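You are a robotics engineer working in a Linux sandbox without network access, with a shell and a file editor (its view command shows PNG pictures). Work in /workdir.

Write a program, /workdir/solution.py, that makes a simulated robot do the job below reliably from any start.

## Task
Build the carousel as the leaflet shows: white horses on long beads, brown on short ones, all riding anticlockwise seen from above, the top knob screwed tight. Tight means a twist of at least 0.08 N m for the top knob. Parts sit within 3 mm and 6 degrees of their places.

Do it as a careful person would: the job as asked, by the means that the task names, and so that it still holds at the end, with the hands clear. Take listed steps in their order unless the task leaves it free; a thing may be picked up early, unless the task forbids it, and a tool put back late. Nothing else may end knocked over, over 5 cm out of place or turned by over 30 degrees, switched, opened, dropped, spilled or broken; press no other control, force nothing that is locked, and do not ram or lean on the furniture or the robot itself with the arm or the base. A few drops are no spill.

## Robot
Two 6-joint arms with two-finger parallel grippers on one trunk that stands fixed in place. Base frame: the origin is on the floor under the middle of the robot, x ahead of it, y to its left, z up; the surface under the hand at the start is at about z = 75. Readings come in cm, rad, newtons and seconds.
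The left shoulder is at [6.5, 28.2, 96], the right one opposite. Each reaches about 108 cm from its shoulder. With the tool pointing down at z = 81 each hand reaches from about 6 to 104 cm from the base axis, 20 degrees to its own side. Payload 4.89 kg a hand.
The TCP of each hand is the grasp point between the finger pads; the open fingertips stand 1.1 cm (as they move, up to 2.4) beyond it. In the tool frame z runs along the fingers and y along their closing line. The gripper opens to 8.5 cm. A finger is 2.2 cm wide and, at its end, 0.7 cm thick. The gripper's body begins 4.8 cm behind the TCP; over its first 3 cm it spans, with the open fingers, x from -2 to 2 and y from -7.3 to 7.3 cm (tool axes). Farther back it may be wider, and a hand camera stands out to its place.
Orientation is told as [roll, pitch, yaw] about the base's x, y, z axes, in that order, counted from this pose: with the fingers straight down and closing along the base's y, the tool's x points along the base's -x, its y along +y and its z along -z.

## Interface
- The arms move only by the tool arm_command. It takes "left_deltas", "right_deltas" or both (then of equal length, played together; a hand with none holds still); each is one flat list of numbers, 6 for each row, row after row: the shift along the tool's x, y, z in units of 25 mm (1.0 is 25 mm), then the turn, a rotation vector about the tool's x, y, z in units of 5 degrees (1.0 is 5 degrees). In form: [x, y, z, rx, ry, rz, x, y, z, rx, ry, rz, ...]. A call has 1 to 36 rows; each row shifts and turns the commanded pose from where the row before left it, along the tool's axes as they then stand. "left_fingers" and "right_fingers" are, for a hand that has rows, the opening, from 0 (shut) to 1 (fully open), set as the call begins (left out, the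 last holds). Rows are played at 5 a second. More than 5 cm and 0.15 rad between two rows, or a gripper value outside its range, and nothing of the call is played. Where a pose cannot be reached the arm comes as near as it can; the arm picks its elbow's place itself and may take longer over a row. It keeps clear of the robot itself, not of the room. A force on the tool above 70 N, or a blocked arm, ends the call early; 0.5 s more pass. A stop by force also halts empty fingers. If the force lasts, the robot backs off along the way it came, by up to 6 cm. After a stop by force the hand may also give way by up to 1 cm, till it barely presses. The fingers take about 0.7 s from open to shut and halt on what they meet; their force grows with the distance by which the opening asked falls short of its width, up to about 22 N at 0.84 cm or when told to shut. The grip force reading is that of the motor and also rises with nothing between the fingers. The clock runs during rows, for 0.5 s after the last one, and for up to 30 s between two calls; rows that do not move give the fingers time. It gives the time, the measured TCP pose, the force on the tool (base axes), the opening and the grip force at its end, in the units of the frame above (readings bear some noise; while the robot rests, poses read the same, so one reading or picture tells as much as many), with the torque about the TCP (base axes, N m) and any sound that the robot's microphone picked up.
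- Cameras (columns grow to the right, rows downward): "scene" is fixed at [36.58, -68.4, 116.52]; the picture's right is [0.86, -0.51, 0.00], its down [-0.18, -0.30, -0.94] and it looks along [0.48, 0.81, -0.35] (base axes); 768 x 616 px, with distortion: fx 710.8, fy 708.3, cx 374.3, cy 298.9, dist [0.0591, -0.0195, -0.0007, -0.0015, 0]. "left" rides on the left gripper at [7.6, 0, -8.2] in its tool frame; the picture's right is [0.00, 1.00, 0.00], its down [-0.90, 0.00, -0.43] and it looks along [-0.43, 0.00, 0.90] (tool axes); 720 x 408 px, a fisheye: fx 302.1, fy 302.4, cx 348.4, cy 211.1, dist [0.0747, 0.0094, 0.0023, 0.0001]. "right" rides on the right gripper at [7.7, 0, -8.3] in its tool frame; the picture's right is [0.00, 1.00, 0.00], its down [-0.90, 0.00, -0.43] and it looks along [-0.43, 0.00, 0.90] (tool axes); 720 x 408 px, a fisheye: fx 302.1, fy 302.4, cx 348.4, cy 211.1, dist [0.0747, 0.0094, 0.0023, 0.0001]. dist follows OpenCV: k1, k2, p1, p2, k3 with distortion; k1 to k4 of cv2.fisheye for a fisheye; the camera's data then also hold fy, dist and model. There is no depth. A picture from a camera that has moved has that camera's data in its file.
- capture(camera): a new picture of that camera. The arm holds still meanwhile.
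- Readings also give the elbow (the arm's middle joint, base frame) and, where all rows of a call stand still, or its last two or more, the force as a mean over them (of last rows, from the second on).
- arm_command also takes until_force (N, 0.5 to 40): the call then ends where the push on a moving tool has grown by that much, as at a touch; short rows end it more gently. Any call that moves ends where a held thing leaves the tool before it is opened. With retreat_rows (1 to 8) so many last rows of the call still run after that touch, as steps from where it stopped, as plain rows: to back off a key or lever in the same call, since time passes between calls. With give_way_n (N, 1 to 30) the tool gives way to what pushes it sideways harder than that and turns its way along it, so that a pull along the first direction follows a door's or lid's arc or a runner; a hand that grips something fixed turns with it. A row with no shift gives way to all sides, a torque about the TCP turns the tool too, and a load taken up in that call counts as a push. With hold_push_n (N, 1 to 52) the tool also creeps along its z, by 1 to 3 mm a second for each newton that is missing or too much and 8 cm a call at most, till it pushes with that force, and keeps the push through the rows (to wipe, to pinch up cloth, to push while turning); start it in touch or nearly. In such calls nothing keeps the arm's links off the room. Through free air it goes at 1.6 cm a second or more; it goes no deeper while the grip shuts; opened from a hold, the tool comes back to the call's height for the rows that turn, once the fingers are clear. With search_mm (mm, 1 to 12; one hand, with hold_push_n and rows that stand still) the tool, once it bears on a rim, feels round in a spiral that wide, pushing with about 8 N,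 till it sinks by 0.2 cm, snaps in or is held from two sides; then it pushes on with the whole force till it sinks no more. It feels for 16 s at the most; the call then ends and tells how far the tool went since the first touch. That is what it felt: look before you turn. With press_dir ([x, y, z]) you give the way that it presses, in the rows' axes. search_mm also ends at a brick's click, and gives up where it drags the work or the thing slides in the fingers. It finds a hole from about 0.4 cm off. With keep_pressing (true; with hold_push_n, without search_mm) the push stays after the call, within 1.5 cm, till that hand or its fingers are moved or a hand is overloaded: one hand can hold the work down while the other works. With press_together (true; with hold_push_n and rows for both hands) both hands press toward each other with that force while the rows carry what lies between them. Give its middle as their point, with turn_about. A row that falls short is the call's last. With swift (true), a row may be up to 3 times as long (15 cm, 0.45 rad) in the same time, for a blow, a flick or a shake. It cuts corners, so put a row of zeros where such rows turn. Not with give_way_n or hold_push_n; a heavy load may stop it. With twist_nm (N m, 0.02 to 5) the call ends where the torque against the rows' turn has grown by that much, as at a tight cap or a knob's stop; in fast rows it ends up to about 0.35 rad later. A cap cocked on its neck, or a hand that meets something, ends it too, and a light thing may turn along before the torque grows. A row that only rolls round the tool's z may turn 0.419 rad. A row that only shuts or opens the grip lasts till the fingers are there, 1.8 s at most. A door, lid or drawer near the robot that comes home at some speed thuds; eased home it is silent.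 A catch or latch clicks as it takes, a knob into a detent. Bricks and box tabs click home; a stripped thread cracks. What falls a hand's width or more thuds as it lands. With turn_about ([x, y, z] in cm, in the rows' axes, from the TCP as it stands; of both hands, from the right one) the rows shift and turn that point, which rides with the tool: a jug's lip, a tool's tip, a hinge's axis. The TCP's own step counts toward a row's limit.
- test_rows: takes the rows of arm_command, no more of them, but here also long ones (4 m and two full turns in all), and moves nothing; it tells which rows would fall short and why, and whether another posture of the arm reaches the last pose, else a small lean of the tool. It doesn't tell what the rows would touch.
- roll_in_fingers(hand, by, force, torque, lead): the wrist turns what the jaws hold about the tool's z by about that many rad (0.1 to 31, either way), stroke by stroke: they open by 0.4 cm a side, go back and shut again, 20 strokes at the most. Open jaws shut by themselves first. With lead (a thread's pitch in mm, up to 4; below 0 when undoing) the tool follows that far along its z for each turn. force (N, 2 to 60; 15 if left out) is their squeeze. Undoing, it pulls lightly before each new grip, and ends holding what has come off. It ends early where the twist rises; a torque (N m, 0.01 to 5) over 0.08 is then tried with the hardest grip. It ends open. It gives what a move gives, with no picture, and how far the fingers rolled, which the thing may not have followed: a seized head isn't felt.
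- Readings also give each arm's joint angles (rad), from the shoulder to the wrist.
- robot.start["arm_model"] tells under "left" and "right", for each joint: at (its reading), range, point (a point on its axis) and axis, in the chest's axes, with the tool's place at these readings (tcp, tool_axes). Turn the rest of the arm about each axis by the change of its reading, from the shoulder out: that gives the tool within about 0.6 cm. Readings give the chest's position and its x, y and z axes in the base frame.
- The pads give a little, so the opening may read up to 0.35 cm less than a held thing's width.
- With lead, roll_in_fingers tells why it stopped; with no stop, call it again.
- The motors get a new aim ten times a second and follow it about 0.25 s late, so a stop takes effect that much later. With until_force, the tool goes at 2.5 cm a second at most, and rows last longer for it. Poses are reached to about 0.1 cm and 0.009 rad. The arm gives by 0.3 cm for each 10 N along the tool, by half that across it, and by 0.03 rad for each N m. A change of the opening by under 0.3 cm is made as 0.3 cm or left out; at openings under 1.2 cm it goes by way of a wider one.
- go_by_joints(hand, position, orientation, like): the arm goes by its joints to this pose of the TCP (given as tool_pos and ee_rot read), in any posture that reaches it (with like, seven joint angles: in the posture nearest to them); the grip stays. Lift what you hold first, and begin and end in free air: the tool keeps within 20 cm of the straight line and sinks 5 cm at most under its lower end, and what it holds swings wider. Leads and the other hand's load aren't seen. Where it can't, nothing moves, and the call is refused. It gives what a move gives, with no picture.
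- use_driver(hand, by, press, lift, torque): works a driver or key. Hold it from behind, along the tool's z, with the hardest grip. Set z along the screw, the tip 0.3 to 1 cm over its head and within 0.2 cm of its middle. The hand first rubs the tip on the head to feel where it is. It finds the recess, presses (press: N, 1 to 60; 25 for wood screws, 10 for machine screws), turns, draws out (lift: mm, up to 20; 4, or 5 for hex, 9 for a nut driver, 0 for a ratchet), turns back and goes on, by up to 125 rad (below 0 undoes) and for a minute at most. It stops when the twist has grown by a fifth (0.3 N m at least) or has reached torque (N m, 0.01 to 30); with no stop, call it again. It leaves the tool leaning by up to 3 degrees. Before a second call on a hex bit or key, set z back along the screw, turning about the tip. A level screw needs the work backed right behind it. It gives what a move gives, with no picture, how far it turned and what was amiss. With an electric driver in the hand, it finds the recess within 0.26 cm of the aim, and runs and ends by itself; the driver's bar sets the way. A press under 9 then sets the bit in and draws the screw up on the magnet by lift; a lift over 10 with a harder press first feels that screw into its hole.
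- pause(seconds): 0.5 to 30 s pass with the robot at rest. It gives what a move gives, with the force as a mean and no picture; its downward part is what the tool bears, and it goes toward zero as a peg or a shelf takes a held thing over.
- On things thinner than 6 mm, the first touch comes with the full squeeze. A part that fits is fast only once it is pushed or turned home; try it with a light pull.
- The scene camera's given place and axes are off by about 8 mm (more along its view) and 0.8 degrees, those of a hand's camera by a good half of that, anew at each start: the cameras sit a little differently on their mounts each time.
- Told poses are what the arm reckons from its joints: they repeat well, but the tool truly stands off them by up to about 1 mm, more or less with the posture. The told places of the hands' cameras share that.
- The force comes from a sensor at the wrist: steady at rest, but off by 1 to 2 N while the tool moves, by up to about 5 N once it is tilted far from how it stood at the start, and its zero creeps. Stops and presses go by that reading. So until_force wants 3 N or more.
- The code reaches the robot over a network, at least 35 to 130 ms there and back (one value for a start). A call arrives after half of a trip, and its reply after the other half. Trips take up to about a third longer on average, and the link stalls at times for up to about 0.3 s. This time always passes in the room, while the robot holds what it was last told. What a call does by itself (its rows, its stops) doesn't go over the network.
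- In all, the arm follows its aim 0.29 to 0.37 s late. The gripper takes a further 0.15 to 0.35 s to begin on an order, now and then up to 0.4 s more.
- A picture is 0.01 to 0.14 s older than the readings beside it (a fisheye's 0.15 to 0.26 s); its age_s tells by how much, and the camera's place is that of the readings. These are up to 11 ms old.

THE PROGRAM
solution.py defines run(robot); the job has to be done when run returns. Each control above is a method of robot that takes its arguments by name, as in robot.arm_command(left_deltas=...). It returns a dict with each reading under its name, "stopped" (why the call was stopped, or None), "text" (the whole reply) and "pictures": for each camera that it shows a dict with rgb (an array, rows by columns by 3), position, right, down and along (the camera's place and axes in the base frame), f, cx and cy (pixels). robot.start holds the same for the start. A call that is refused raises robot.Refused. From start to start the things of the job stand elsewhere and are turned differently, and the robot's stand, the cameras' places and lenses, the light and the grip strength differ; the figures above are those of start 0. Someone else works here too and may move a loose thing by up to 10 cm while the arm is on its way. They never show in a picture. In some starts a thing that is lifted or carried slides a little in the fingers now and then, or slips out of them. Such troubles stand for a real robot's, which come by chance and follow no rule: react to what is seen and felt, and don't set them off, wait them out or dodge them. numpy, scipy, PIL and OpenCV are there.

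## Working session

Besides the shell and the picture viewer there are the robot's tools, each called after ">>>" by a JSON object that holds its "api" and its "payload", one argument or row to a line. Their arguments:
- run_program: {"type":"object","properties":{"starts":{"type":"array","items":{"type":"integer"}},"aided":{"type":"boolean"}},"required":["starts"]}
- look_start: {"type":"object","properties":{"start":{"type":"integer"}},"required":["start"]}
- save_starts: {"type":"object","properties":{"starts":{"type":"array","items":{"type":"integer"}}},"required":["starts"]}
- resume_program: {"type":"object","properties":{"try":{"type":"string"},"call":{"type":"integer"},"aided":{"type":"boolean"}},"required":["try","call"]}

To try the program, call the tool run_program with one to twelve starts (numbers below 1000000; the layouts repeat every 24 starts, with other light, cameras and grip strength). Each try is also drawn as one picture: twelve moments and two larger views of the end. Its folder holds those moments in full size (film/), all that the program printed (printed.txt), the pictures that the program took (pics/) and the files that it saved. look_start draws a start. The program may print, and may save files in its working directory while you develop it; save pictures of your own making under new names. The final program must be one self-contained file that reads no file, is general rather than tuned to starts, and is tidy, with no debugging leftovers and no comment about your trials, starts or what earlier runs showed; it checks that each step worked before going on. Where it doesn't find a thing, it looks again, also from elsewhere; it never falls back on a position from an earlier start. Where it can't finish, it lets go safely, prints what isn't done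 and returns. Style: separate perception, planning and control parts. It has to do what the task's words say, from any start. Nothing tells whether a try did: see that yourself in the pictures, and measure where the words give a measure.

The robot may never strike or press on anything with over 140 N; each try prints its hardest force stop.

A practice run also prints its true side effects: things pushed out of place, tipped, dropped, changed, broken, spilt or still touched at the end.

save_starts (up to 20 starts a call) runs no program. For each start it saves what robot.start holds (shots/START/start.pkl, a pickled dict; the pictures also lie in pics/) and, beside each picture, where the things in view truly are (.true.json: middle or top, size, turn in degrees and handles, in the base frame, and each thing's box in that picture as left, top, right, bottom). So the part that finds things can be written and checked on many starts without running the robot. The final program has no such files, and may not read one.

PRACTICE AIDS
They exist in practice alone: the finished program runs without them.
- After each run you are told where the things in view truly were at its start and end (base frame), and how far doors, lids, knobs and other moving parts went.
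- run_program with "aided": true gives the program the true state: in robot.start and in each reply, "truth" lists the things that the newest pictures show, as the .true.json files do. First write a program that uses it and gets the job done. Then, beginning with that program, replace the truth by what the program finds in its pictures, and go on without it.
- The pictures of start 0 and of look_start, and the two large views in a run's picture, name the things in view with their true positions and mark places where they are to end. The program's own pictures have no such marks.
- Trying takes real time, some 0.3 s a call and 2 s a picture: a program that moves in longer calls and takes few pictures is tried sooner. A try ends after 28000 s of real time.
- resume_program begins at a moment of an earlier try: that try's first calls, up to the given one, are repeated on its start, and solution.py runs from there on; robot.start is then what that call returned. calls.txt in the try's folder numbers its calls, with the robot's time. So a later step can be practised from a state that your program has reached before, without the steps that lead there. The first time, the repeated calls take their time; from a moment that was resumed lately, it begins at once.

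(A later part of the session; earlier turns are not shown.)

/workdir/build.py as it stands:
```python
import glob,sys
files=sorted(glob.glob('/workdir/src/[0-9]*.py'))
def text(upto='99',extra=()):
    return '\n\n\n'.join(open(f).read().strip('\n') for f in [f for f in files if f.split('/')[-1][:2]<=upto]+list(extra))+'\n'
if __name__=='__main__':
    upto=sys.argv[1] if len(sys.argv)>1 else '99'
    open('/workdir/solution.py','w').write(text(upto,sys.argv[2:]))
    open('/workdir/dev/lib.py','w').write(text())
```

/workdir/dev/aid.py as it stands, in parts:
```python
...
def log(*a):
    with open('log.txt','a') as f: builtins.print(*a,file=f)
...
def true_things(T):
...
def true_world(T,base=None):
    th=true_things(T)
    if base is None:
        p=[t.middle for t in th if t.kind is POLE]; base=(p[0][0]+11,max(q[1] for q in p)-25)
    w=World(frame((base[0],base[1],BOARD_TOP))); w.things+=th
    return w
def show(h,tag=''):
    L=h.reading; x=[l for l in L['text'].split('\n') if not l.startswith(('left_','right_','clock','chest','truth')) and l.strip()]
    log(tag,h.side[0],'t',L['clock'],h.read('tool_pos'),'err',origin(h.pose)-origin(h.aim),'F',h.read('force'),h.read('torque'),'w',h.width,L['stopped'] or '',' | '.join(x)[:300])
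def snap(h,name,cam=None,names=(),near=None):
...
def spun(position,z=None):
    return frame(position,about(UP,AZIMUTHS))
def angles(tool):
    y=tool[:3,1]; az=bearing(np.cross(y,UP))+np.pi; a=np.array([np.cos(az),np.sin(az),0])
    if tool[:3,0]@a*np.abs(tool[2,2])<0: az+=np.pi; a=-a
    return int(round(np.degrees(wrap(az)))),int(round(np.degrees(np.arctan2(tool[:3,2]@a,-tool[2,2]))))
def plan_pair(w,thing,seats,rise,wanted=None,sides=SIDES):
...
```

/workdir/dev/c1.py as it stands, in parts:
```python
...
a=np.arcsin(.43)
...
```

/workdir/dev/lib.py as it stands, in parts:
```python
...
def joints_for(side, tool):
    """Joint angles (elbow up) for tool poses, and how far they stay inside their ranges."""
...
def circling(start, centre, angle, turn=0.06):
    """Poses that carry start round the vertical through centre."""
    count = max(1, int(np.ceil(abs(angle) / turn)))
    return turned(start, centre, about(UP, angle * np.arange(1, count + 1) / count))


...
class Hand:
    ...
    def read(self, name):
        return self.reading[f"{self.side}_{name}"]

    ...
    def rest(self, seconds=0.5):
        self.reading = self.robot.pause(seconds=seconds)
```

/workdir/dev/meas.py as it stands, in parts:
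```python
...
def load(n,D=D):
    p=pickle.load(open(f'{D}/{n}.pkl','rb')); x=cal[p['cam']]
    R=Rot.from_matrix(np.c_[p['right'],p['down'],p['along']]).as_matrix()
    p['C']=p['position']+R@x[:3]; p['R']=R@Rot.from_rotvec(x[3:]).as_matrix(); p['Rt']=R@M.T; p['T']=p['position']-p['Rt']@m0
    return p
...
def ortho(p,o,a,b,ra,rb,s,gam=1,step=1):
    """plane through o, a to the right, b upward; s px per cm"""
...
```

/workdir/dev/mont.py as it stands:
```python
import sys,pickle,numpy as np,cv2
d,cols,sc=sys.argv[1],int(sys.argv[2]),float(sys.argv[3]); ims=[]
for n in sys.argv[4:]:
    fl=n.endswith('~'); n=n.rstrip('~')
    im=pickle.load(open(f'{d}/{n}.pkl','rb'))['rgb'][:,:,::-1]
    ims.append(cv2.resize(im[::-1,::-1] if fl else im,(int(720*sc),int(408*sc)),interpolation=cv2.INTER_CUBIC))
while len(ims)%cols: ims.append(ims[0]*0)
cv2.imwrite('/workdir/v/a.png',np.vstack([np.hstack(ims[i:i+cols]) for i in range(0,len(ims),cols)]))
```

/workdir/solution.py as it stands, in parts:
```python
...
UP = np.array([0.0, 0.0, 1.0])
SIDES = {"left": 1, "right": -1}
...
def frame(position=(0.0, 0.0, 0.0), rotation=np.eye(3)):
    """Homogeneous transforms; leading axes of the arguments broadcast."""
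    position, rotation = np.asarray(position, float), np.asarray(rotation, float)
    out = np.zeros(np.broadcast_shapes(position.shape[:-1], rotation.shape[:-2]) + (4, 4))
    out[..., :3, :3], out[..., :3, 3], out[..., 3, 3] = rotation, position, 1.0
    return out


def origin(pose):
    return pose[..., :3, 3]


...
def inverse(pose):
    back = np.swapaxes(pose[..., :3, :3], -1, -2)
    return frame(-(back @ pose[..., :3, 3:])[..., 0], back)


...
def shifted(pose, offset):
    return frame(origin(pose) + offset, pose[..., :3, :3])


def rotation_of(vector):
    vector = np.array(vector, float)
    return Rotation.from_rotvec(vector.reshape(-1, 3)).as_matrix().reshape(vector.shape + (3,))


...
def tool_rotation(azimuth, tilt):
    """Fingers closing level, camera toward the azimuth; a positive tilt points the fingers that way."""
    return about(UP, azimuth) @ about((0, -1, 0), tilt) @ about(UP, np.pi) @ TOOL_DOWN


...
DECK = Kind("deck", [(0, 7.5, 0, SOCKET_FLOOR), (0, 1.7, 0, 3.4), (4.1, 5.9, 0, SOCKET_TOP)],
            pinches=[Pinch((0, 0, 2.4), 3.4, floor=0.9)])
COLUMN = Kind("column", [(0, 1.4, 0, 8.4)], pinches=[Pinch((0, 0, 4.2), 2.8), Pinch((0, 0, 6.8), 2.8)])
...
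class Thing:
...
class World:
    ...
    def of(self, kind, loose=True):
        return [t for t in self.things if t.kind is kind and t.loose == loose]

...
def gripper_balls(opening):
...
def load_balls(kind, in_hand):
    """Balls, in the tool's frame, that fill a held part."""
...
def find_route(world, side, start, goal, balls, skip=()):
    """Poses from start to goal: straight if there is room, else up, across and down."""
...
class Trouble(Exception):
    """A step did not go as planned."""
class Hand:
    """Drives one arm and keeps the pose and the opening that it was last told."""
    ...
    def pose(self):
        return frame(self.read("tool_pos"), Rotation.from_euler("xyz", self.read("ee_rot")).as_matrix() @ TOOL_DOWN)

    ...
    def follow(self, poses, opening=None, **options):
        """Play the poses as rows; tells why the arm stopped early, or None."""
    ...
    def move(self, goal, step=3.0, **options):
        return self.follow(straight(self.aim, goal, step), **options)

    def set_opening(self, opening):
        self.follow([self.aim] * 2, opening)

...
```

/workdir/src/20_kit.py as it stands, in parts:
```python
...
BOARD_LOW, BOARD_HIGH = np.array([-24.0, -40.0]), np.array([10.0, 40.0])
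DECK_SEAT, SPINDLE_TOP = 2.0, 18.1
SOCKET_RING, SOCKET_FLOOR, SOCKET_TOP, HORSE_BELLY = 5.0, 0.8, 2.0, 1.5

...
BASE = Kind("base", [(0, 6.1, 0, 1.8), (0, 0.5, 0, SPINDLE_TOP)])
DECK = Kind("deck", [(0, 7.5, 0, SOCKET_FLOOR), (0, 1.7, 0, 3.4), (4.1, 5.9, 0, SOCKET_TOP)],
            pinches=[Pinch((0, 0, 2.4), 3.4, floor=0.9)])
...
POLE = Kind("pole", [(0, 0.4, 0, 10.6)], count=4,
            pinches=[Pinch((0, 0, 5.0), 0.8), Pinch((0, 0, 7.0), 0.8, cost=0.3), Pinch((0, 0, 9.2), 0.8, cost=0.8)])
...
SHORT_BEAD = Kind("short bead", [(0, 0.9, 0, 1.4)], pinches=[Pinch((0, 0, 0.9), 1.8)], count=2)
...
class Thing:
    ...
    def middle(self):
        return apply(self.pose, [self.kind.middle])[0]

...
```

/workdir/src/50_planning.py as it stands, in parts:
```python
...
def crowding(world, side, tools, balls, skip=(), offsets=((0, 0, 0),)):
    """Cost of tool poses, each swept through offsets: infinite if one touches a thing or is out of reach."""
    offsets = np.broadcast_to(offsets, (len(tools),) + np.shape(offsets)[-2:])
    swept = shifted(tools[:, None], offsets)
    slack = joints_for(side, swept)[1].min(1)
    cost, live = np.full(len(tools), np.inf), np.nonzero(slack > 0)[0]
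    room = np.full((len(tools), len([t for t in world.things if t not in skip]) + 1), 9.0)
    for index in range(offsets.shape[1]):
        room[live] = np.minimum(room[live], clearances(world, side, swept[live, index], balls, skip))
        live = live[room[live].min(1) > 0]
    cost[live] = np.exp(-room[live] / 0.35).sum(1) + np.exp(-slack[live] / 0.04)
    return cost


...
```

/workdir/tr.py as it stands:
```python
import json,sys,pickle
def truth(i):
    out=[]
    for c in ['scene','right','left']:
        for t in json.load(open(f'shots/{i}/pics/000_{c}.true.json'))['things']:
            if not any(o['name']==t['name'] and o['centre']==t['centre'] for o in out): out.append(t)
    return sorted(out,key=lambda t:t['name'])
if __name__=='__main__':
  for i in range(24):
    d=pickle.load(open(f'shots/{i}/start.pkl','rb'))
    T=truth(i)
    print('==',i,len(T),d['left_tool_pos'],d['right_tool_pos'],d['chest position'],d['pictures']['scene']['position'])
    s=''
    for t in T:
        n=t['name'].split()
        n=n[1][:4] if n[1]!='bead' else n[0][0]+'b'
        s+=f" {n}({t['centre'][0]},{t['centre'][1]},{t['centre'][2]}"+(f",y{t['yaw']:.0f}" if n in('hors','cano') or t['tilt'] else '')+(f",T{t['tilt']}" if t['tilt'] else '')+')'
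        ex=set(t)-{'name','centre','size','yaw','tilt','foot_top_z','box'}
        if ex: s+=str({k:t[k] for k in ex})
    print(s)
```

```bash
cd /workdir && cat > dev/e5lib.py <<'EOF'
PARK={s:frame((52,34*g,108),tool_rotation(-0.5*g,0.5)) for s,g in SIDES.items()}
def tilt_of(ih): return np.degrees(np.arctan2(ih[...,2,0],-ih[...,2,2]))
def on_top(lo=25,hi=56): return lambda ih,p:(tilt_of(ih)>lo)&(tilt_of(ih)<hi)
def go(w,h,goal,opening=None,load=None,skip=()):
    balls=gripper_balls(max(opening or 0,h.width))
    if load is not None: balls=np.vstack([balls,load])
    P=find_route(w,h.side,h.aim,goal,balls,skip)
    if P is None: raise Trouble('no route')
    h.follow(P,opening); show(h,'go')
def nearest(T,kind,p):
    return min([t for t in true_things(T) if t.kind is kind],key=lambda t:np.linalg.norm(t.middle-p))
def pick(w,H,th,g,tag):
    h=H[g.side]; o=H['left' if g.side=='right' else 'right']
    if np.linalg.norm(origin(o.aim)-origin(PARK[o.side]))>3: go(w,o,PARK[o.side])
    log('== pick',tag,g.side,angles(g.tool),g.pinch,g.opening,g.way)
    go(w,h,shifted(g.tool,g.way),g.opening); nm=[th.t['name']]
    snap(h,tag+'_pre',names=nm,near=th.middle)
    h.move(g.tool,1.5); h.set_opening(0); show(h,'closed'); h.move(shifted(g.tool,UP*2.6),1)
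    snap(h,tag+'_held',names=nm,near=th.middle)
    return h,inverse(g.tool)@th.pose
def insert(w,h,th,ih,d,tag,enter,release=True):
    nm=[th.t['name']]
    go(w,h,shifted(d.tool,UP*d.rise),load=load_balls(th.kind,ih),skip=[th])
    T=snap(h,tag+'_hov',names=nm,near=origin(d.part))
    t=nearest(T,th.kind,origin(h.aim)); e=(origin(d.part)-origin(t.pose))*(1,1,0); log('  off',e)
    if np.linalg.norm(e)>.06: h.move(shifted(h.aim,e)); T=snap(h,tag+'_hov2',names=nm,near=origin(d.part))
    z=h.aim[2,3]; st=h.move(shifted(h.aim,-UP*enter),.5,until_force=4); show(h,'enter')
    if st and h.pose[2,3]>z-enter+.4:
        h.follow([h.aim]*3,hold_push_n=6,search_mm=3,press_dir=(h.aim[:3,:3].T@-UP).tolist()); show(h,'search')
        snap(h,tag+'_srch',names=nm,near=origin(d.part))
    h.move(shifted(h.aim,UP*(d.tool[2,3]-.7-h.aim[2,3])),1,until_force=6); show(h,'down'); log('  depth vs plan',h.pose[2,3]-d.tool[2,3])
    snap(h,tag+'_seat',names=nm,near=origin(d.part))
    th.pose=d.part; th.loose=False
    if release: let_go(w,h,th,d,tag)
def let_go(w,h,th,d,tag):
    h.set_opening(d.opening); h.move(shifted(h.aim,h.aim[:3,:3]@d.tool[:3,:3].T@d.way),1.5)
    T=snap(h,tag+'_out',names=[th.t['name'],'deck'],near=origin(d.part)); th.pose=nearest(T,th.kind,th.middle).pose
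def transfer(w,H,th,seats,rise,enter,tag,wanted,release=True):
    r=plan_pair(w,th,seats,rise,wanted)
    if r is None: raise Trouble('no plan '+tag)
    h,ih=pick(w,H,th,r[1],tag); log('  drop',angles(r[2].tool),r[2].way); insert(w,h,th,ih,r[2],tag,enter,release); return h,r[2]
def begin(robot,base):
    H={s:Hand(robot,s) for s in SIDES}; T=[]
    for c in ('scene','left','right'):
        t=robot.capture(camera=c)['truth']; T+=t['things'] if isinstance(t,dict) else t
    w=true_world(T,base)
    for t in w.things:
        if t.loose and np.linalg.norm((t.middle-w.centre)[:2])<6: t.loose=False
    return w,H
EOF
cat > dev/e5.py <<'EOF'
def run(robot):
    w,H=begin(robot,(85,4.5)); B=w.centre
    transfer(w,H,w.of(DECK)[0],spun(B+2*UP),16.8,2,'deck',on_top(44))
    transfer(w,H,w.of(COLUMN)[0],spun(B+5.4*UP),13.4,2,'col',on_top(36))
    h=H['left']; go(w,h,frame(B+(-8,0,10),tool_rotation(-.5,.8))); snap(h,'look0',names=['deck','column'])
    go(w,h,frame(B+(-10,3,4),tool_rotation(.3,-.0)@np.eye(3))) if False else None
    snap(h,'look_s','scene')
EOF
python build.py 99 dev/aid.py dev/e5lib.py dev/e5.py; cat > dev/fake.py <<'EOF'
"""kinematic stand-in for a dry run"""
import sys,pickle,json; sys.path[:0]=['/workdir/dev','/workdir']
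import numpy as np
from tr import truth
import solution as S
class Fake:
    def __init__(s,i):
        s.start=pickle.load(open(f'/workdir/shots/{i}/start.pkl','rb')); s.r=dict(s.start); s.r['text']=''; s.r['stopped']=None; s.T=truth(i)
        s.P={h:S.Hand(s,h).pose for h in S.SIDES}
    def arm_command(s,**k):
        for h in S.SIDES:
            for r in np.reshape(k.get(h+'_deltas',[]),(-1,6)):
                assert np.linalg.norm(r[:3])*2.5<=5 and np.radians(np.linalg.norm(r[3:])*5)<=.15,r
                s.P[h]=s.P[h]@S.frame(r[:3]*2.5,S.rotation_of(np.radians(r[3:]*5)))
            s.r[h+'_tool_pos']=list(s.P[h][:3,3]); s.r[h+'_ee_rot']=list(S.Rotation.from_matrix(s.P[h][:3,:3]@S.TOOL_DOWN).as_euler('xyz'))
            if h+'_fingers' in k: s.r[h+'_grip_width']=max(1,k[h+'_fingers']*8.5)
        return dict(s.r)
    def pause(s,**k): return dict(s.r)
    def capture(s,camera): return dict(pictures=s.start['pictures'],truth=s.T)
if __name__=='__main__':
    import os; f=Fake(int(sys.argv[1])); os.makedirs('/tmp/dry',exist_ok=True); os.chdir('/tmp/dry'); os.system('rm -f log.txt')
    import tr; S.nearest=lambda T,k,p:S.Thing(k,S.frame(p-k.middle))
    S.run(f)
EOF
time python dev/fake.py 0; grep -E "==|drop" /tmp/dry/log.txt
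```

```text
== pick deck left (80, 55) Pinch(centre=(0, 0, 2.4), width=3.4, closing=None, floor=0.9, depth=1.0, cost=0.0) 4.9 [-0.36 -2.05  3.99]
  drop (57, 55) [-1.13 -1.74  3.99]
== pick col right (80, 38) Pinch(centre=(0, 0, 6.8), width=2.8, closing=None, floor=0.0, depth=1.0, cost=0.0) 4.3 [-0.25 -1.44  4.25]
  drop (57, 38) [-0.8  -1.23  4.25]
real	0m9.696s
user	0m9.767s
sys	0m0.124s
```

>>> {"api": "run_program", "payload": {
  "starts": [0],
  "aided": true
}}

```text
start 0: the program ran to its end; ended at 92 s after 55 calls; force stops 0; side effects: none; picture: runs/006_start0/film.png
truly, at the start (base frame, cm): carousel deck middle [89.3, 34.7, 77.6], turned 143.0 degrees; centre column middle [66.6, 23.4, 80.1], turned -167.0 degrees; striped canopy middle [86.5, -23.0, 78.1], turned -90.0 degrees; carousel pole middle [74.0, 29.5, 81.2], turned -90.0 degrees; long bead middle [98.8, 11.5, 76.5], turned 108.0 degrees; carousel horse middle [71.8, -3.9, 78.7], turned 84.0 degrees; carousel pole middle [74.0, 24.5, 81.2], turned -90.0 degrees; short bead middle [98.1, -11.5, 75.7], turned -91.0 degrees; carousel horse middle [79.9, 16.2, 78.7], turned -61.0 degrees; carousel pole middle [74.0, 19.5, 81.2], turned -90.0 degrees; long bead middle [64.3, -25.3, 77.4], turned 178.0 degrees; carousel horse middle [66.4, 9.0, 78.7], turned -15.0 degrees; carousel pole middle [74.0, 14.5, 81.2], turned -90.0 degrees; short bead middle [69.6, 2.6, 76.6], turned -30.0 degrees; carousel horse middle [67.7, 15.1, 78.7], turned 40.0 degrees; top knob middle [74.0, -26.5, 77.8], turned -90.0 degrees
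truly, at the end (base frame, cm): carousel deck middle [85.0, 4.5, 79.8], turned 121.0 degrees; centre column middle [85.0, 4.5, 85.7], turned 169.0 degrees; striped canopy middle [86.5, -23.0, 78.1], turned -90.0 degrees; carousel pole middle [74.0, 29.5, 81.2], turned -90.0 degrees; long bead middle [98.8, 11.5, 76.5], turned 108.0 degrees; carousel horse middle [71.8, -3.9, 78.7], turned 84.0 degrees; carousel pole middle [74.0, 24.5, 81.2], turned -90.0 degrees; short bead middle [98.1, -11.5, 75.7], turned -91.0 degrees; carousel horse middle [79.9, 16.2, 78.7], turned -61.0 degrees; carousel pole middle [74.0, 19.5, 81.2], turned -90.0 degrees; long bead middle [64.3, -25.3, 77.4], turned 178.0 degrees; carousel horse middle [66.4, 9.0, 78.7], turned -15.0 degrees; carousel pole middle [74.0, 14.5, 81.2], turned -90.0 degrees; short bead middle [69.6, 2.6, 76.6], turned -30.0 degrees; carousel horse middle [67.7, 15.1, 78.7], turned 40.0 degrees; top knob middle [74.0, -26.5, 77.8], turned -90.0 degrees
```

```bash
cd /workdir; cut -c1-260 runs/006_start0/log.txt; python dev/mont.py runs/006_start0 3 0.8 deck_pre deck_held deck_hov deck_seat col_pre col_hov col_seat look0 look_s; tail -3 runs/006_start0/calls.txt | cut -c1-200
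```

```text
go r t 6.0 [52.06, -33.99, 108.05] err [0.06 0.01 0.05] F [1.6, 1.1, -1.0] [-0.13, 0.08, -0.04] w 8.51  right joints allow a turn about the tool's z of: [0.524, -5.411]
== pick deck left (80, 55) Pinch(centre=(0, 0, 2.4), width=3.4, closing=None, floor=0.9, depth=1.0, cost=0.0) 4.9 [-0.36 -2.05  3.99]
go l t 9.7 [88.7, 31.57, 83.27] err [-0.04  0.03 -0.01] F [2.1, 1.4, -0.4] [0.01, 0.16, 0.18] w 4.92  left joints allow a turn about the tool's z of: [1.396, -4.538]
deck_pre l t 10.8 [88.7, 31.59, 83.22] err [-0.04  0.05 -0.06] F [2.5, 1.3, -1.0] [0.09, 0.19, 0.23] w 4.92  
   T carousel deck [89.3, 34.7, 77.6] 143.0 0 [75.9, 79.3]
closed l t 14.2 [89.02, 33.59, 79.28] err [-0.08  0.   -0.01] F [2.6, 1.0, -0.7] [0.12, 0.11, 0.15] w 3.19  left joints allow a turn about the tool's z of: [1.396, -4.538]
deck_held l t 16.4 [89.1, 33.63, 81.86] err [-0.    0.04 -0.03] F [1.5, 1.5, -2.5] [0.14, 0.09, 0.1] w 3.19  
   T carousel deck [89.3, 34.7, 80.2] 144.0 0 [78.4, 81.9]
  drop (57, 55) [-1.13 -1.74  3.99]
go l t 20.4 [84.38, 3.58, 98.17] err [-0.    0.03  0.08] F [1.8, 1.6, -1.4] [-0.01, 0.12, 0.02] w 3.19  left joints allow a turn about the tool's z of: [1.396, -4.712]
deck_hov l t 21.5 [84.41, 3.59, 98.12] err [0.03 0.04 0.03] F [2.2, 1.3, -1.2] [-0.02, 0.17, 0.1] w 3.19  
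   T carousel deck [85.0, 4.6, 96.4] 121.0 0 [94.7, 98.2]
  off [ 0.  -0.1 -0. ]
deck_hov2 l t 23.4 [84.36, 3.54, 98.08] err [-0.02  0.09 -0.01] F [2.4, 1.3, -1.1] [-0.02, 0.2, 0.11] w 3.19  
   T carousel deck [84.9, 4.5, 96.4] 121.0 0 [94.7, 98.1]
enter l t 24.9 [84.39, 3.53, 96.09] err [0.01 0.08 0.  ] F [2.0, 1.9, -0.8] [-0.1, 0.18, 0.03] w 3.19  left joints allow a turn about the tool's z of: [1.396, -4.712]
down l t 31.9 [84.45, 3.61, 81.46] err [0. 0. 0.] F [2.5, 2.8, -0.1] [-0.1, 0.14, 0.02] w 3.19 stopped in row 16 (left hand): the force on the tool changed by as much as was asked; the commanded pose now lies on the row's line, as far along as the tool got lef
  depth vs plan 0.17363581345755108
deck_seat l t 32.9 [84.45, 3.61, 81.47] err [0.   0.   0.01] F [2.1, 2.5, -0.3] [-0.1, 0.14, 0.02] w 3.19  
   T carousel deck [85.0, 4.6, 79.8] 121.0 0 [78.1, 81.5]
deck_out l t 36.7 [83.27, 1.83, 85.43] err [-0.05 -0.02 -0.02] F [2.2, 2.4, -0.9] [-0.01, 0.13, 0.01] w 4.85  
   T carousel deck [85.0, 4.5, 79.8] 121.0 0 [78.1, 81.5]
go l t 54.6 [52.06, 34.08, 107.98] err [ 0.06  0.08 -0.02] F [1.4, 0.2, 1.5] [0.0, 0.25, -0.07] w 4.85  left joints allow a turn about the tool's z of: [5.411, -0.524]
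== pick col right (80, 38) Pinch(centre=(0, 0, 6.8), width=2.8, closing=None, floor=0.0, depth=1.0, cost=0.0) 4.3 [-0.25 -1.44  4.25]
go r t 59.7 [66.37, 21.15, 88.19] err [0.18 0.06 0.1 ] F [0.1, -0.9, -1.3] [0.16, -0.03, 0.03] w 4.31  right joints allow a turn about the tool's z of: [0.524, -5.411]
col_pre r t 60.7 [66.32, 21.15, 88.18] err [0.13 0.06 0.09] F [0.2, -1.2, -1.3] [0.21, -0.01, 0.06] w 4.31  
   T centre column [66.6, 23.4, 80.1] -167.0 0 [75.9, 84.3]
closed r t 65.4 [66.59, 22.55, 83.87] err [0.14 0.02 0.04] F [0.1, -0.7, -1.3] [0.11, -0.01, 0.06] w 2.6  right joints allow a turn about the tool's z of: [0.524, -5.411]
col_held r t 67.7 [66.62, 22.57, 86.47] err [0.17 0.04 0.04] F [0.1, -0.6, -1.7] [0.1, -0.03, 0.03] w 2.6  
   T centre column [66.8, 23.4, 82.7] -168.0 0 [78.5, 86.9]
  drop (57, 38) [-0.8  -1.23  4.25]
go r t 71.1 [84.6, 3.66, 102.65] err [ 0.08 -0.1   0.02] F [1.0, 1.1, -1.6] [-0.07, 0.02, 0.04] w 2.6  right joints allow a turn about the tool's z of: [0.524, -5.585]
col_hov r t 72.1 [84.59, 3.68, 102.67] err [ 0.07 -0.08  0.04] F [1.4, 0.7, -1.5] [-0.05, 0.07, 0.09] w 2.6  
   T centre column [85.1, 4.3, 98.9] 169.0 1 [94.7, 103.1]
  off [-0.1  0.2 -0. ]
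col_hov2 r t 74.1 [84.46, 3.9, 102.65] err [ 0.04 -0.06  0.02] F [0.8, 0.8, -2.0] [-0.01, -0.04, 0.06] w 2.6  
   T centre column [85.0, 4.5, 98.9] 169.0 1 [94.7, 103.1]
enter r t 75.6 [84.44, 3.87, 100.68] err [ 0.02 -0.09  0.05] F [1.5, 0.3, -1.5] [0.0, 0.04, 0.11] w 2.6  right joints allow a turn about the tool's z of: [0.524, -5.585]
down r t 81.0 [84.51, 3.85, 89.47] err [0. 0. 0.] F [0.6, 0.0, 0.4] [0.0, -0.03, 0.05] w 2.6 stopped in row 13 (right hand): the force on the tool changed by as much as was asked; the commanded pose now lies on the row's line, as far along as the tool got righ
  depth vs plan 0.23761240105390868
col_seat r t 82.1 [84.51, 3.86, 89.47] err [0.   0.01 0.  ] F [0.9, 0.2, -0.6] [-0.03, -0.01, 0.05] w 2.6  
   T centre column [85.0, 4.5, 85.7] 169.0 0 [81.5, 89.9]
col_out r t 85.9 [83.67, 2.66, 93.71] err [-0.04  0.04 -0.02] F [1.2, -0.6, -1.9] [0.15, 0.0, 0.12] w 4.2  
   T carousel deck [85.0, 4.5, 79.8] 121.0 0 [78.1, 81.5]
   T centre column [85.0, 4.5, 85.7] 169.0 0 [81.5, 89.9]
go l t 89.6 [77.05, 4.44, 86.03] err [ 0.05 -0.06  0.13] F [0.4, 2.5, 2.9] [-0.14, 0.3, -0.28] w 4.85  left joints allow a turn about the tool's z of: [5.934, 0.0]
look0 l t 90.6 [77.03, 4.4, 86.01] err [ 0.03 -0.1   0.11] F [0.6, 1.6, 3.6] [0.0, 0.37, -0.2] w 4.85  
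   T carousel deck [85.0, 4.5, 79.8] 121.0 0 [78.1, 81.5]
   T centre column [85.0, 4.5, 85.7] 169.0 0 [81.5, 89.9]
look_s l t 91.7 [77.03, 4.4, 86.02] err [ 0.03 -0.1   0.12] F [0.4, 1.8, 3.2] [-0.05, 0.31, -0.22] w 4.85  
53 90.7 s capture
54 91.7 s pause
55 91.8 s capture
```

View /workdir/v/a.png

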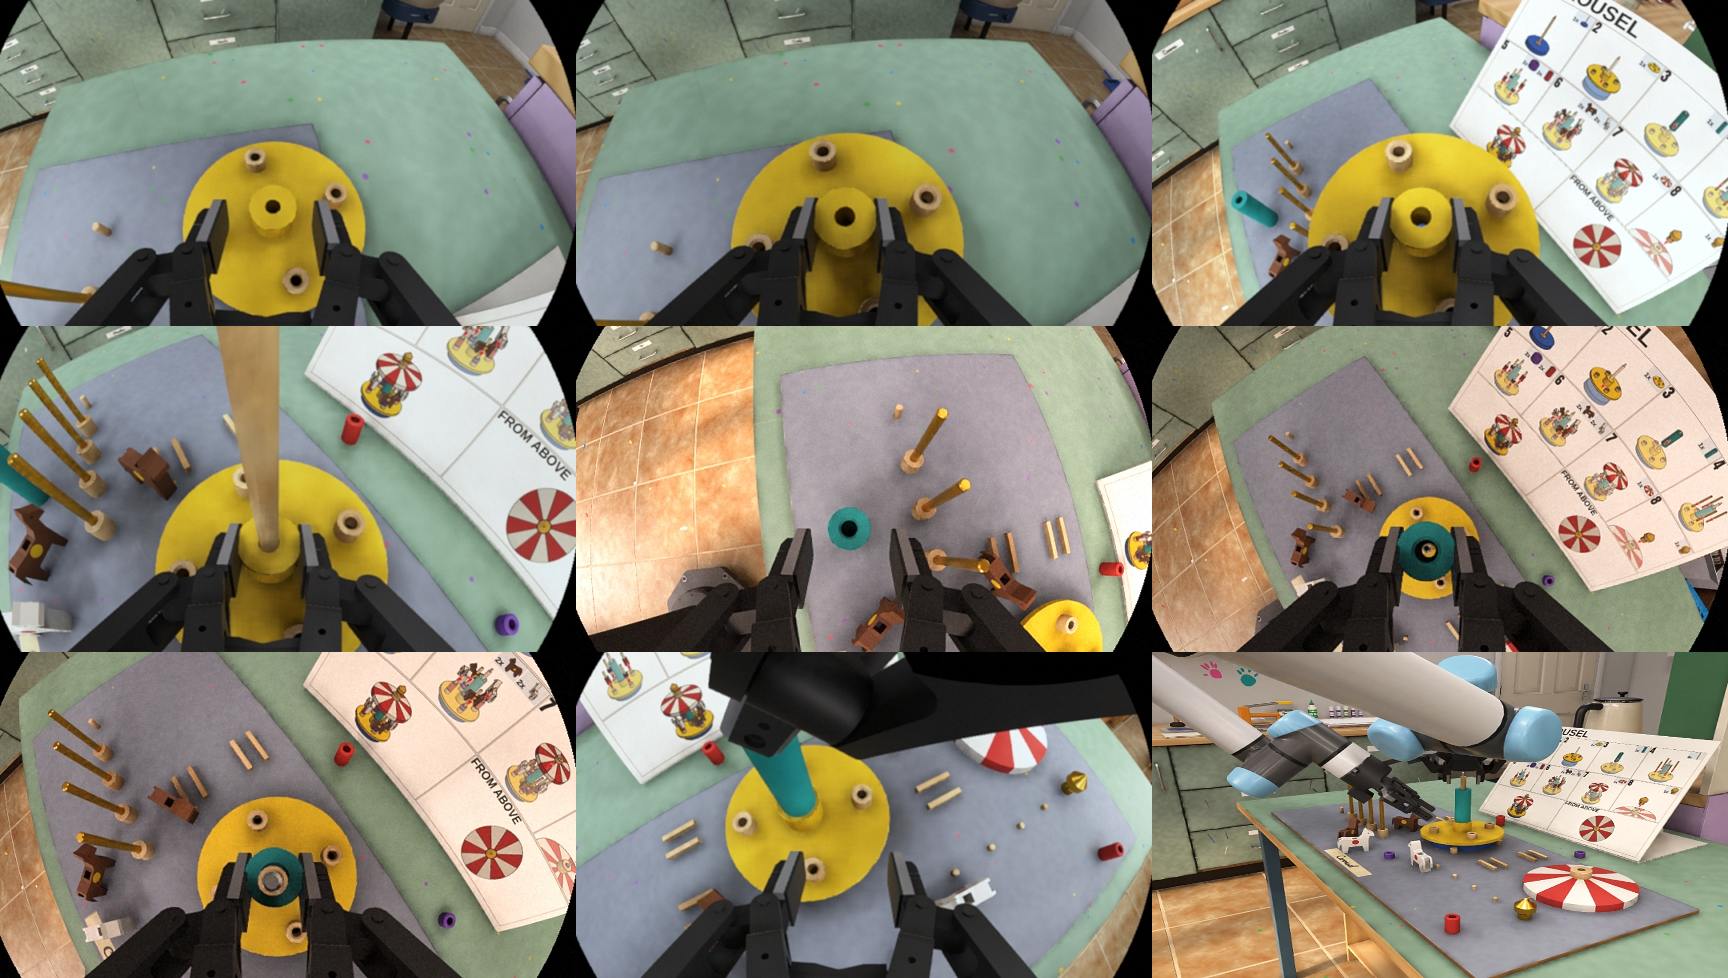

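```bash
cd /workdir; cat > dev/m2.py <<'EOF'
import sys; sys.path.insert(0,'/workdir/dev')
from meas import *
D='runs/006_start0'
ims=[]
for n in ('look0','deck_out','col_seat'):
    p=load(n,D)
    for z in (79.0,80.1):
        ims.append(ortho(p,(85,4.5,z),(0,-1,0),(1,0,0),(-8,8),(-8,8),36))
cv2.imwrite('v/a.png',np.vstack([np.hstack(ims[0::2]),np.hstack(ims[1::2])]))
EOF
python dev/m2.py
```

```text
(no output)
```

View /workdir/v/a.png

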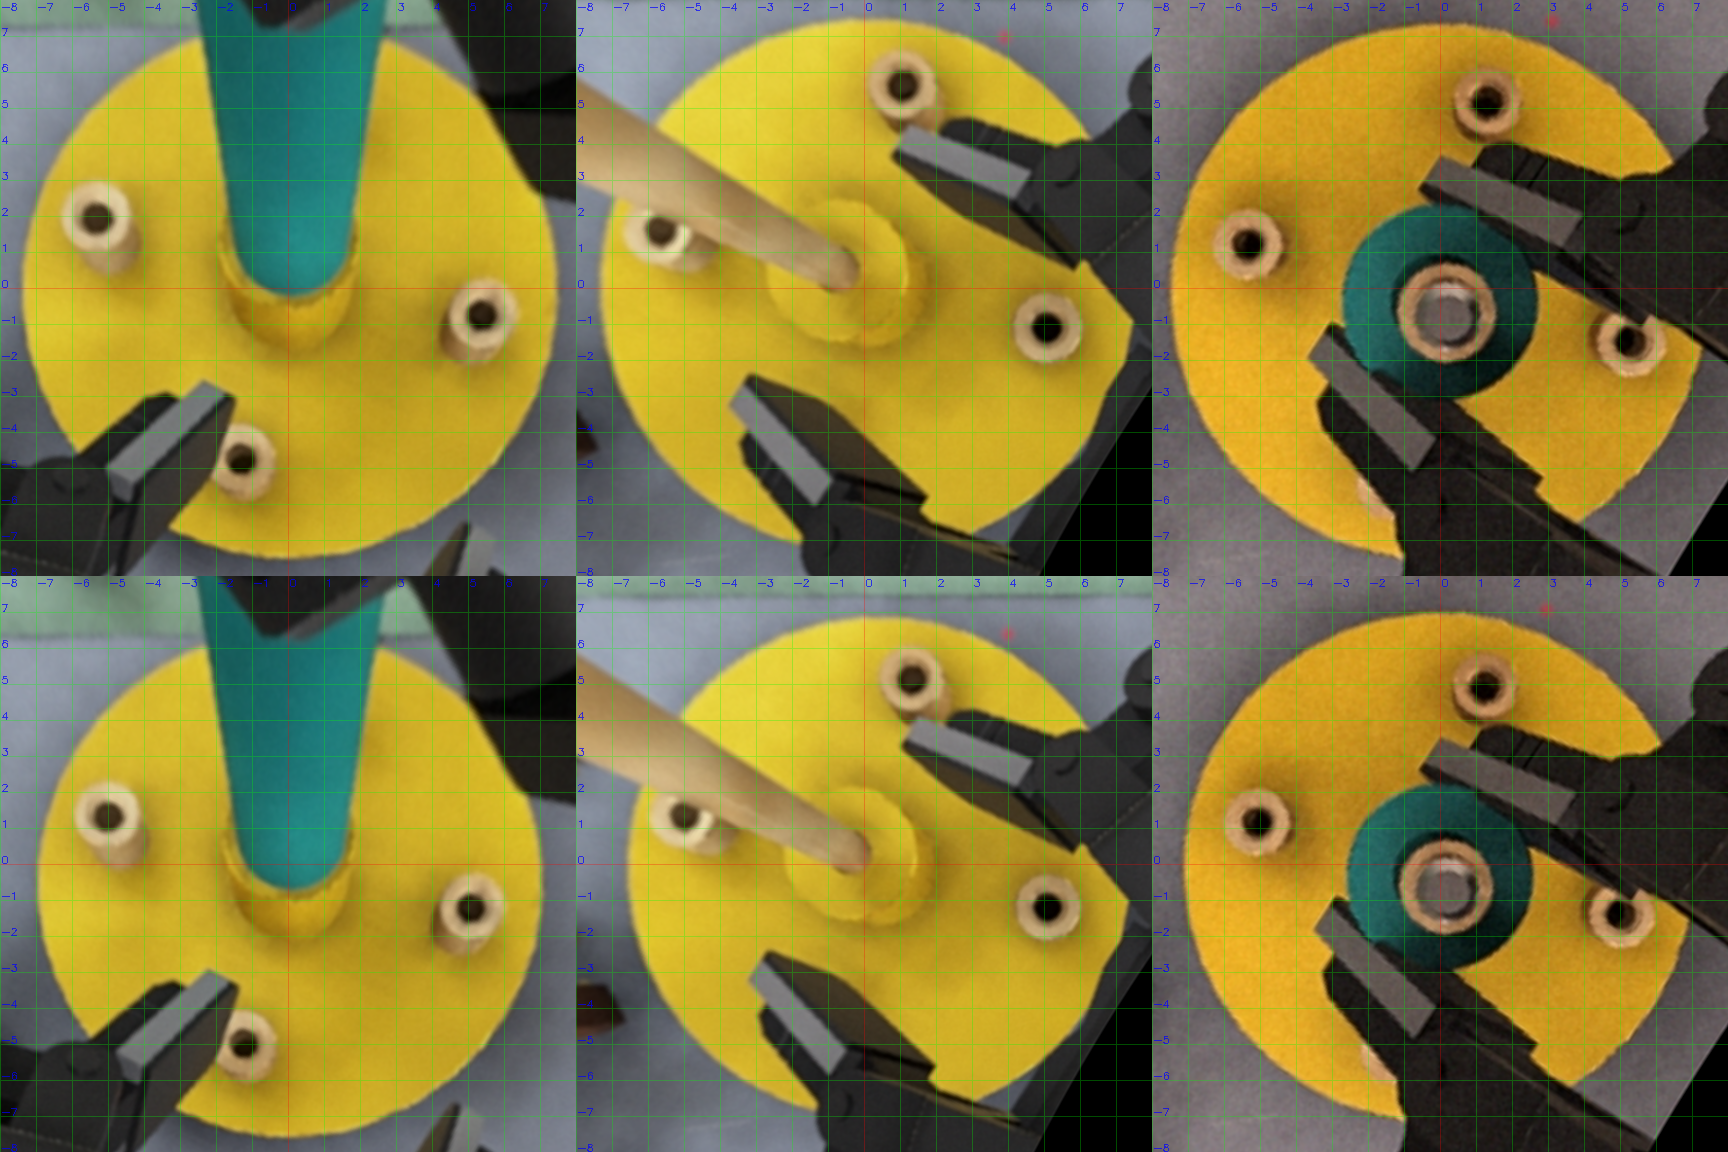

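```bash
cd /workdir; sed -i 's/DECK_SEAT, SPINDLE_TOP = 2.0, 18.1/DECK_SEAT, SPINDLE_TOP = 2.2, 18.1/; s/SOCKET_RING, SOCKET_FLOOR, SOCKET_TOP, HORSE_BELLY = 5.0/SOCKET_RING, SOCKET_FLOOR, SOCKET_TOP, HORSE_BELLY = 5.2/; s/(4.1, 5.9, 0, SOCKET_TOP)/(4.3, 6.1, 0, SOCKET_TOP)/' src/20_kit.py
python - <<'EOF'
import re
s=open('/workdir/src/50_planning.py').read()
s=s.replace("""    slack = joints_for(side, swept)[1].min(1)
""","""    joints, slack = joints_for(side, swept)
    slack, strain = slack.min(1), 0.6 * (joints[:, 0, 4] - np.pi / 2) ** 2 + 2 * np.maximum(0, 0.8 - joints[..., 2].min(1))
""").replace("np.exp(-slack[live] / 0.04)","np.exp(-slack[live] / 0.04) + strain[live]")
open('/workdir/src/50_planning.py','w').write(s)
EOF
sed -i "s/if not l.startswith(('left_','right_','clock','chest','truth'))/if not l.startswith(('left','right','clock','chest','truth','stopped'))/; s/L\['stopped'\] or ''/(L['stopped'] or '')[:90]/" dev/aid.py
cat > dev/e6.py <<'EOF'
def socket(w,deg,z): return w.centre+5.2*np.array([np.cos(np.radians(deg)),np.sin(np.radians(deg)),0])+UP*z
def deck_yaw(T): return [t['yaw'] for t in (T['things'] if isinstance(T,dict) else T) if 'deck' in t['name']][0]
def front(T,near=180): return near+(deck_yaw(T)+45-near+45)%90-45
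def run(robot):
    w,H=begin(robot,(85,4.5)); B=w.centre
    H['left'].move(shifted(H['left'].aim,(-15,12,8))); H['right'].move(shifted(H['right'].aim,(-8,-12,8)))
    a=166
    pole=min(w.of(POLE),key=lambda t:t.middle[1])
    h,d=transfer(w,H,pole,spun(socket(w,a,3.0)),2.2,1.5,'pole',on_top(28),release=False)
    for i in range(3):
        h.follow(circling(h.aim,B,np.radians(10))); h.rest(); show(h,'drag')
    T=snap(h,'drag1',names=['deck','pole'],near=B)
    let_go(w,h,pole,d,'pole'); T=snap(h,'p_s','scene',['deck','pole'],B); a=front(T); log('front',a)
    pole.pose=nearest(T,POLE,B).pose
    bead=min(w.of(SHORT_BEAD),key=lambda t:t.middle[0])
    transfer(w,H,bead,spun(origin(pole.pose)*(1,1,0)+UP*80.1),10.1,2,'bead',on_top(36))
    T=snap(h,'b_s','scene',['deck','pole','bead'],B)
EOF
python build.py 99 dev/aid.py dev/e5lib.py dev/e6.py
```

```text
(no output)
```

>>> {"api": "resume_program", "payload": {
  "try": "006_start0",
  "call": 55,
  "aided": true
}}

```text
start 0: the program ran to its end; ended at 185 s after 64 calls; force stops 0; side effects: none; picture: runs/007_start0/film.png
truly, at the start (base frame, cm): carousel deck middle [89.3, 34.7, 77.6], turned 143.0 degrees; centre column middle [66.6, 23.4, 80.1], turned -167.0 degrees; striped canopy middle [86.5, -23.0, 78.1], turned -90.0 degrees; carousel pole middle [74.0, 29.5, 81.2], turned -90.0 degrees; long bead middle [98.8, 11.5, 76.5], turned 108.0 degrees; carousel horse middle [71.8, -3.9, 78.7], turned 84.0 degrees; carousel pole middle [74.0, 24.5, 81.2], turned -90.0 degrees; short bead middle [98.1, -11.5, 75.7], turned -91.0 degrees; carousel horse middle [79.9, 16.2, 78.7], turned -61.0 degrees; carousel pole middle [74.0, 19.5, 81.2], turned -90.0 degrees; long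 bead middle [64.3, -25.3, 77.4], turned 178.0 degrees; carousel horse middle [66.4, 9.0, 78.7], turned -15.0 degrees; carousel pole middle [74.0, 14.5, 81.2], turned -90.0 degrees; short bead middle [69.6, 2.6, 76.6], turned -30.0 degrees; carousel horse middle [67.7, 15.1, 78.7], turned 40.0 degrees; top knob middle [74.0, -26.5, 77.8], turned -90.0 degrees
truly, at the end (base frame, cm): carousel deck middle [85.1, 4.5, 79.8], turned 150.0 degrees; centre column middle [85.1, 4.5, 85.7], turned -162.0 degrees; striped canopy middle [86.5, -23.0, 78.1], turned -90.0 degrees; carousel pole middle [74.0, 29.5, 81.2], turned -90.0 degrees; long bead middle [98.8, 11.5, 76.5], turned 108.0 degrees; carousel horse middle [71.8, -3.9, 78.7], turned 84.0 degrees; carousel pole middle [74.0, 24.5, 81.2], turned -90.0 degrees; short bead middle [98.1, -11.5, 75.7], turned -91.0 degrees; carousel horse middle [79.9, 16.2, 78.7], turned -61.0 degrees; carousel pole middle [74.0, 19.5, 81.2], turned -90.0 degrees; long bead middle [64.3, -25.3, 77.4], turned 178.0 degrees; carousel horse middle [66.4, 9.0, 78.7], turned -15.0 degrees; carousel pole middle [80.1, 3.2, 84.2], turned -72.0 degrees; short bead middle [80.1, 3.1, 81.0], turned -51.0 degrees; carousel horse middle [67.7, 15.1, 78.7], turned 40.0 degrees; top knob middle [74.0, -26.5, 77.8], turned -90.0 degrees
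```

```bash
cd /workdir; cut -c1-220 runs/007_start0/log.txt; python dev/mont.py runs/007_start0 3 0.8 pole_pre pole_hov pole_seat pole_out bead_pre bead_hov bead_seat bead_out b_s; tail -1 runs/007_start0/calls.txt | cut -c1-200
```

```text
go l t 113.5 [51.86, 34.01, 107.82] err [-0.14  0.01 -0.18] F [0.8, 1.1, 2.4] [-0.08, 0.24, -0.12] w 4.85  
== pick pole right (50, 30) Pinch(centre=(0, 0, 5.0), width=0.8, closing=None, floor=0.0, depth=1.0, cost=0.0) 2.3 [-0.75 -0.89  4.35]
go r t 116.0 [72.76, 13.07, 86.52] err [-0.01  0.04 -0.03] F [0.9, 0.9, -0.7] [-0.13, 0.04, 0.02] w 2.32  
pole_pre r t 117.0 [72.78, 13.05, 86.56] err [0.01 0.02 0.01] F [1.0, 1.0, -0.6] [-0.14, 0.05, 0.02] w 2.32  
   T carousel pole [74.0, 19.5, 81.2] -90.0 0 [75.9, 86.5]
   T carousel pole [74.0, 14.5, 81.2] -90.0 0 [75.9, 86.5]
closed r t 120.0 [73.49, 13.99, 82.24] err [-0.02  0.07  0.03] F [1.2, 0.5, -0.5] [-0.08, 0.07, 0.05] w 0.8  
pole_held r t 122.3 [73.46, 13.98, 84.78] err [-0.05  0.06 -0.03] F [0.6, -0.1, -1.4] [0.03, -0.03, 0.07] w 0.8  
   T carousel pole [74.0, 19.5, 81.2] -90.0 0 [75.9, 86.5]
   T carousel pole [74.0, 14.5, 83.7] -90.0 0 [78.4, 89.0]
  drop (40, 30) [-0.89 -0.75  4.35]
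go r t 124.0 [79.31, 5.27, 87.41] err [-0.07 -0.    0.  ] F [0.9, 0.4, -0.6] [-0.05, 0.05, 0.02] w 0.8  
pole_hov r t 125.1 [79.31, 5.28, 87.43] err [-0.07  0.01  0.02] F [0.8, 0.2, -0.5] [-0.03, 0.03, 0.04] w 0.8  
   T carousel pole [79.9, 5.7, 86.4] -100.0 0 [81.1, 91.7]
  off [ 0.05  0.06 -0.  ]
pole_hov2 r t 127.0 [79.37, 5.35, 87.4] err [-0.06  0.02 -0.01] F [1.2, 0.3, -0.4] [-0.07, 0.09, 0.04] w 0.8  
   T carousel pole [80.0, 5.8, 86.4] -100.0 0 [81.1, 91.7]
enter r t 128.3 [79.35, 5.36, 85.9] err [-0.08  0.03 -0.01] F [1.7, 0.5, -0.7] [-0.07, 0.12, 0.07] w 0.8  
down r t 129.7 [79.37, 5.37, 85.09] err [0. 0. 0.] F [1.4, 0.8, 1.0] [-0.08, 0.0, 0.03] w 0.8 stopped in row 2 (right hand): the force on the tool changed by as much as was asked; the  
  depth vs plan -0.11708406536199334
pole_seat r t 130.8 [79.36, 5.37, 85.09] err [-0.01  0.    0.  ] F [1.1, 0.4, 0.3] [-0.05, -0.03, 0.02] w 0.8  
   T carousel pole [80.0, 5.8, 84.1] -100.0 0 [78.8, 89.4]
drag r t 133.1 [79.33, 4.36, 85.11] err [ 0.03 -0.02  0.02] F [-0.4, 1.1, 0.9] [-0.07, 0.04, 0.0] w 0.8  
drag r t 135.4 [79.43, 3.36, 85.14] err [ 0.02 -0.03  0.05] F [-0.9, 0.8, -1.1] [-0.02, -0.08, -0.02] w 0.8  
drag r t 137.7 [79.71, 2.47, 85.15] err [0.02 0.03 0.06] F [0.3, -0.6, -1.0] [0.13, -0.02, 0.07] w 0.8  
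drag1 r t 138.7 [79.71, 2.47, 85.15] err [0.02 0.03 0.06] F [0.3, -0.6, -0.9] [0.13, -0.01, 0.08] w 0.8  
   T carousel deck [85.0, 4.5, 79.8] 150.0 2 [77.9, 81.8]
   T carousel pole [80.0, 3.1, 84.1] -70.0 0 [78.8, 89.4]
pole_out r t 142.5 [79.27, 1.36, 89.41] err [-0.02  0.03 -0.02] F [0.6, -0.2, -1.9] [0.11, 0.0, 0.09] w 2.17  
   T carousel deck [85.0, 4.5, 79.8] 150.0 0 [78.1, 81.5]
   T carousel pole [80.0, 3.2, 84.2] -70.0 0 [78.9, 89.5]
p_s r t 143.6 [79.27, 1.36, 89.41] err [-0.02  0.03 -0.02] F [0.7, -0.3, -1.6] [0.09, 0.01, 0.08] w 2.17  
   T carousel deck [85.0, 4.5, 79.8] 150.0 0 [78.1, 81.5]
   T carousel pole [80.0, 3.2, 84.2] -70.0 0 [78.9, 89.5]
front 195.0
go r t 152.0 [52.01, -33.85, 108.08] err [0.01 0.15 0.08] F [1.3, 0.8, -1.5] [-0.11, 0.01, 0.01] w 2.17  
== pick bead left (20, 38) Pinch(centre=(0, 0, 0.9), width=1.8, closing=None, floor=0.0, depth=1.0, cost=0.0) 3.3 [-1.38 -0.5   4.25]
go l t 161.7 [67.38, 1.79, 83.07] err [0.02 0.01 0.05] F [1.2, 2.1, 1.4] [-0.26, 0.25, -0.17] w 3.36  
bead_pre l t 162.7 [67.39, 1.8, 83.06] err [0.03 0.02 0.04] F [1.6, 1.7, 1.5] [-0.22, 0.29, -0.13] w 3.36  
   T short bead [69.6, 2.6, 76.6] -30.0 0 [75.9, 77.3]
closed l t 165.5 [68.81, 2.28, 78.75] err [ 0.08 -0.01 -0.01] F [1.6, 2.1, 2.1] [-0.27, 0.33, -0.14] w 1.81  
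bead_held l t 167.8 [68.78, 2.29, 81.39] err [0.05 0.   0.03] F [1.2, 1.9, 1.0] [-0.2, 0.21, -0.16] w 1.81  
   T short bead [69.6, 2.6, 79.3] -31.0 0 [78.6, 80.0]
  drop (0, 38) [-1.47  0.    4.25]
go l t 169.9 [79.08, 3.25, 93.14] err [0.   0.05 0.08] F [1.5, 2.1, 1.9] [-0.23, 0.31, -0.21] w 1.81  
bead_hov l t 170.9 [79.07, 3.25, 93.14] err [-0.01  0.05  0.08] F [1.4, 1.9, 1.7] [-0.21, 0.3, -0.2] w 1.81  
   T short bead [79.9, 3.3, 91.0] -51.0 0 [90.3, 91.7]
  off [ 0.1 -0.1 -0. ]
bead_hov2 l t 172.9 [79.13, 3.11, 93.12] err [-0.05  0.01  0.06] F [0.6, 2.2, 1.6] [-0.25, 0.19, -0.22] w 1.81  
   T short bead [80.0, 3.1, 91.0] -51.0 0 [90.3, 91.7]
enter l t 174.4 [79.15, 3.1, 91.14] err [-0.03  0.    0.08] F [1.7, 2.1, 2.0] [-0.24, 0.35, -0.21] w 1.81  
down l t 178.7 [79.21, 3.08, 82.97] err [0. 0. 0.] F [1.6, 1.6, 2.3] [-0.17, 0.32, -0.15] w 1.81 stopped in row 9 (left hand): the force on the tool changed by as much as was asked; the c 
  depth vs plan 0.006479727908413224
bead_seat l t 179.7 [79.21, 3.08, 82.98] err [0.   0.   0.01] F [1.8, 1.8, 2.4] [-0.19, 0.33, -0.17] w 1.81  
   T short bead [80.1, 3.1, 80.9] -51.0 2 [80.2, 81.6]
bead_out l t 183.8 [77.71, 3.13, 87.21] err [-0.02  0.05 -0.01] F [1.8, 2.2, 1.6] [-0.25, 0.32, -0.23] w 3.19  
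   T carousel deck [85.1, 4.5, 79.8] 150.0 0 [78.1, 81.5]
   T short bead [80.1, 3.1, 81.0] -51.0 0 [80.3, 81.7]
b_s r t 184.9 [52.01, -33.85, 108.08] err [0.01 0.15 0.08] F [1.7, 0.9, -0.7] [-0.12, 0.1, -0.01] w 2.17  
   T carousel deck [85.1, 4.5, 79.8] 150.0 0 [78.1, 81.5]
   T carousel pole [80.1, 3.2, 84.2] -72.0 1 [78.9, 89.5]
   T short bead [80.1, 3.1, 81.0] -51.0 0 [80.3, 81.7]
119 184.9 s capture
```

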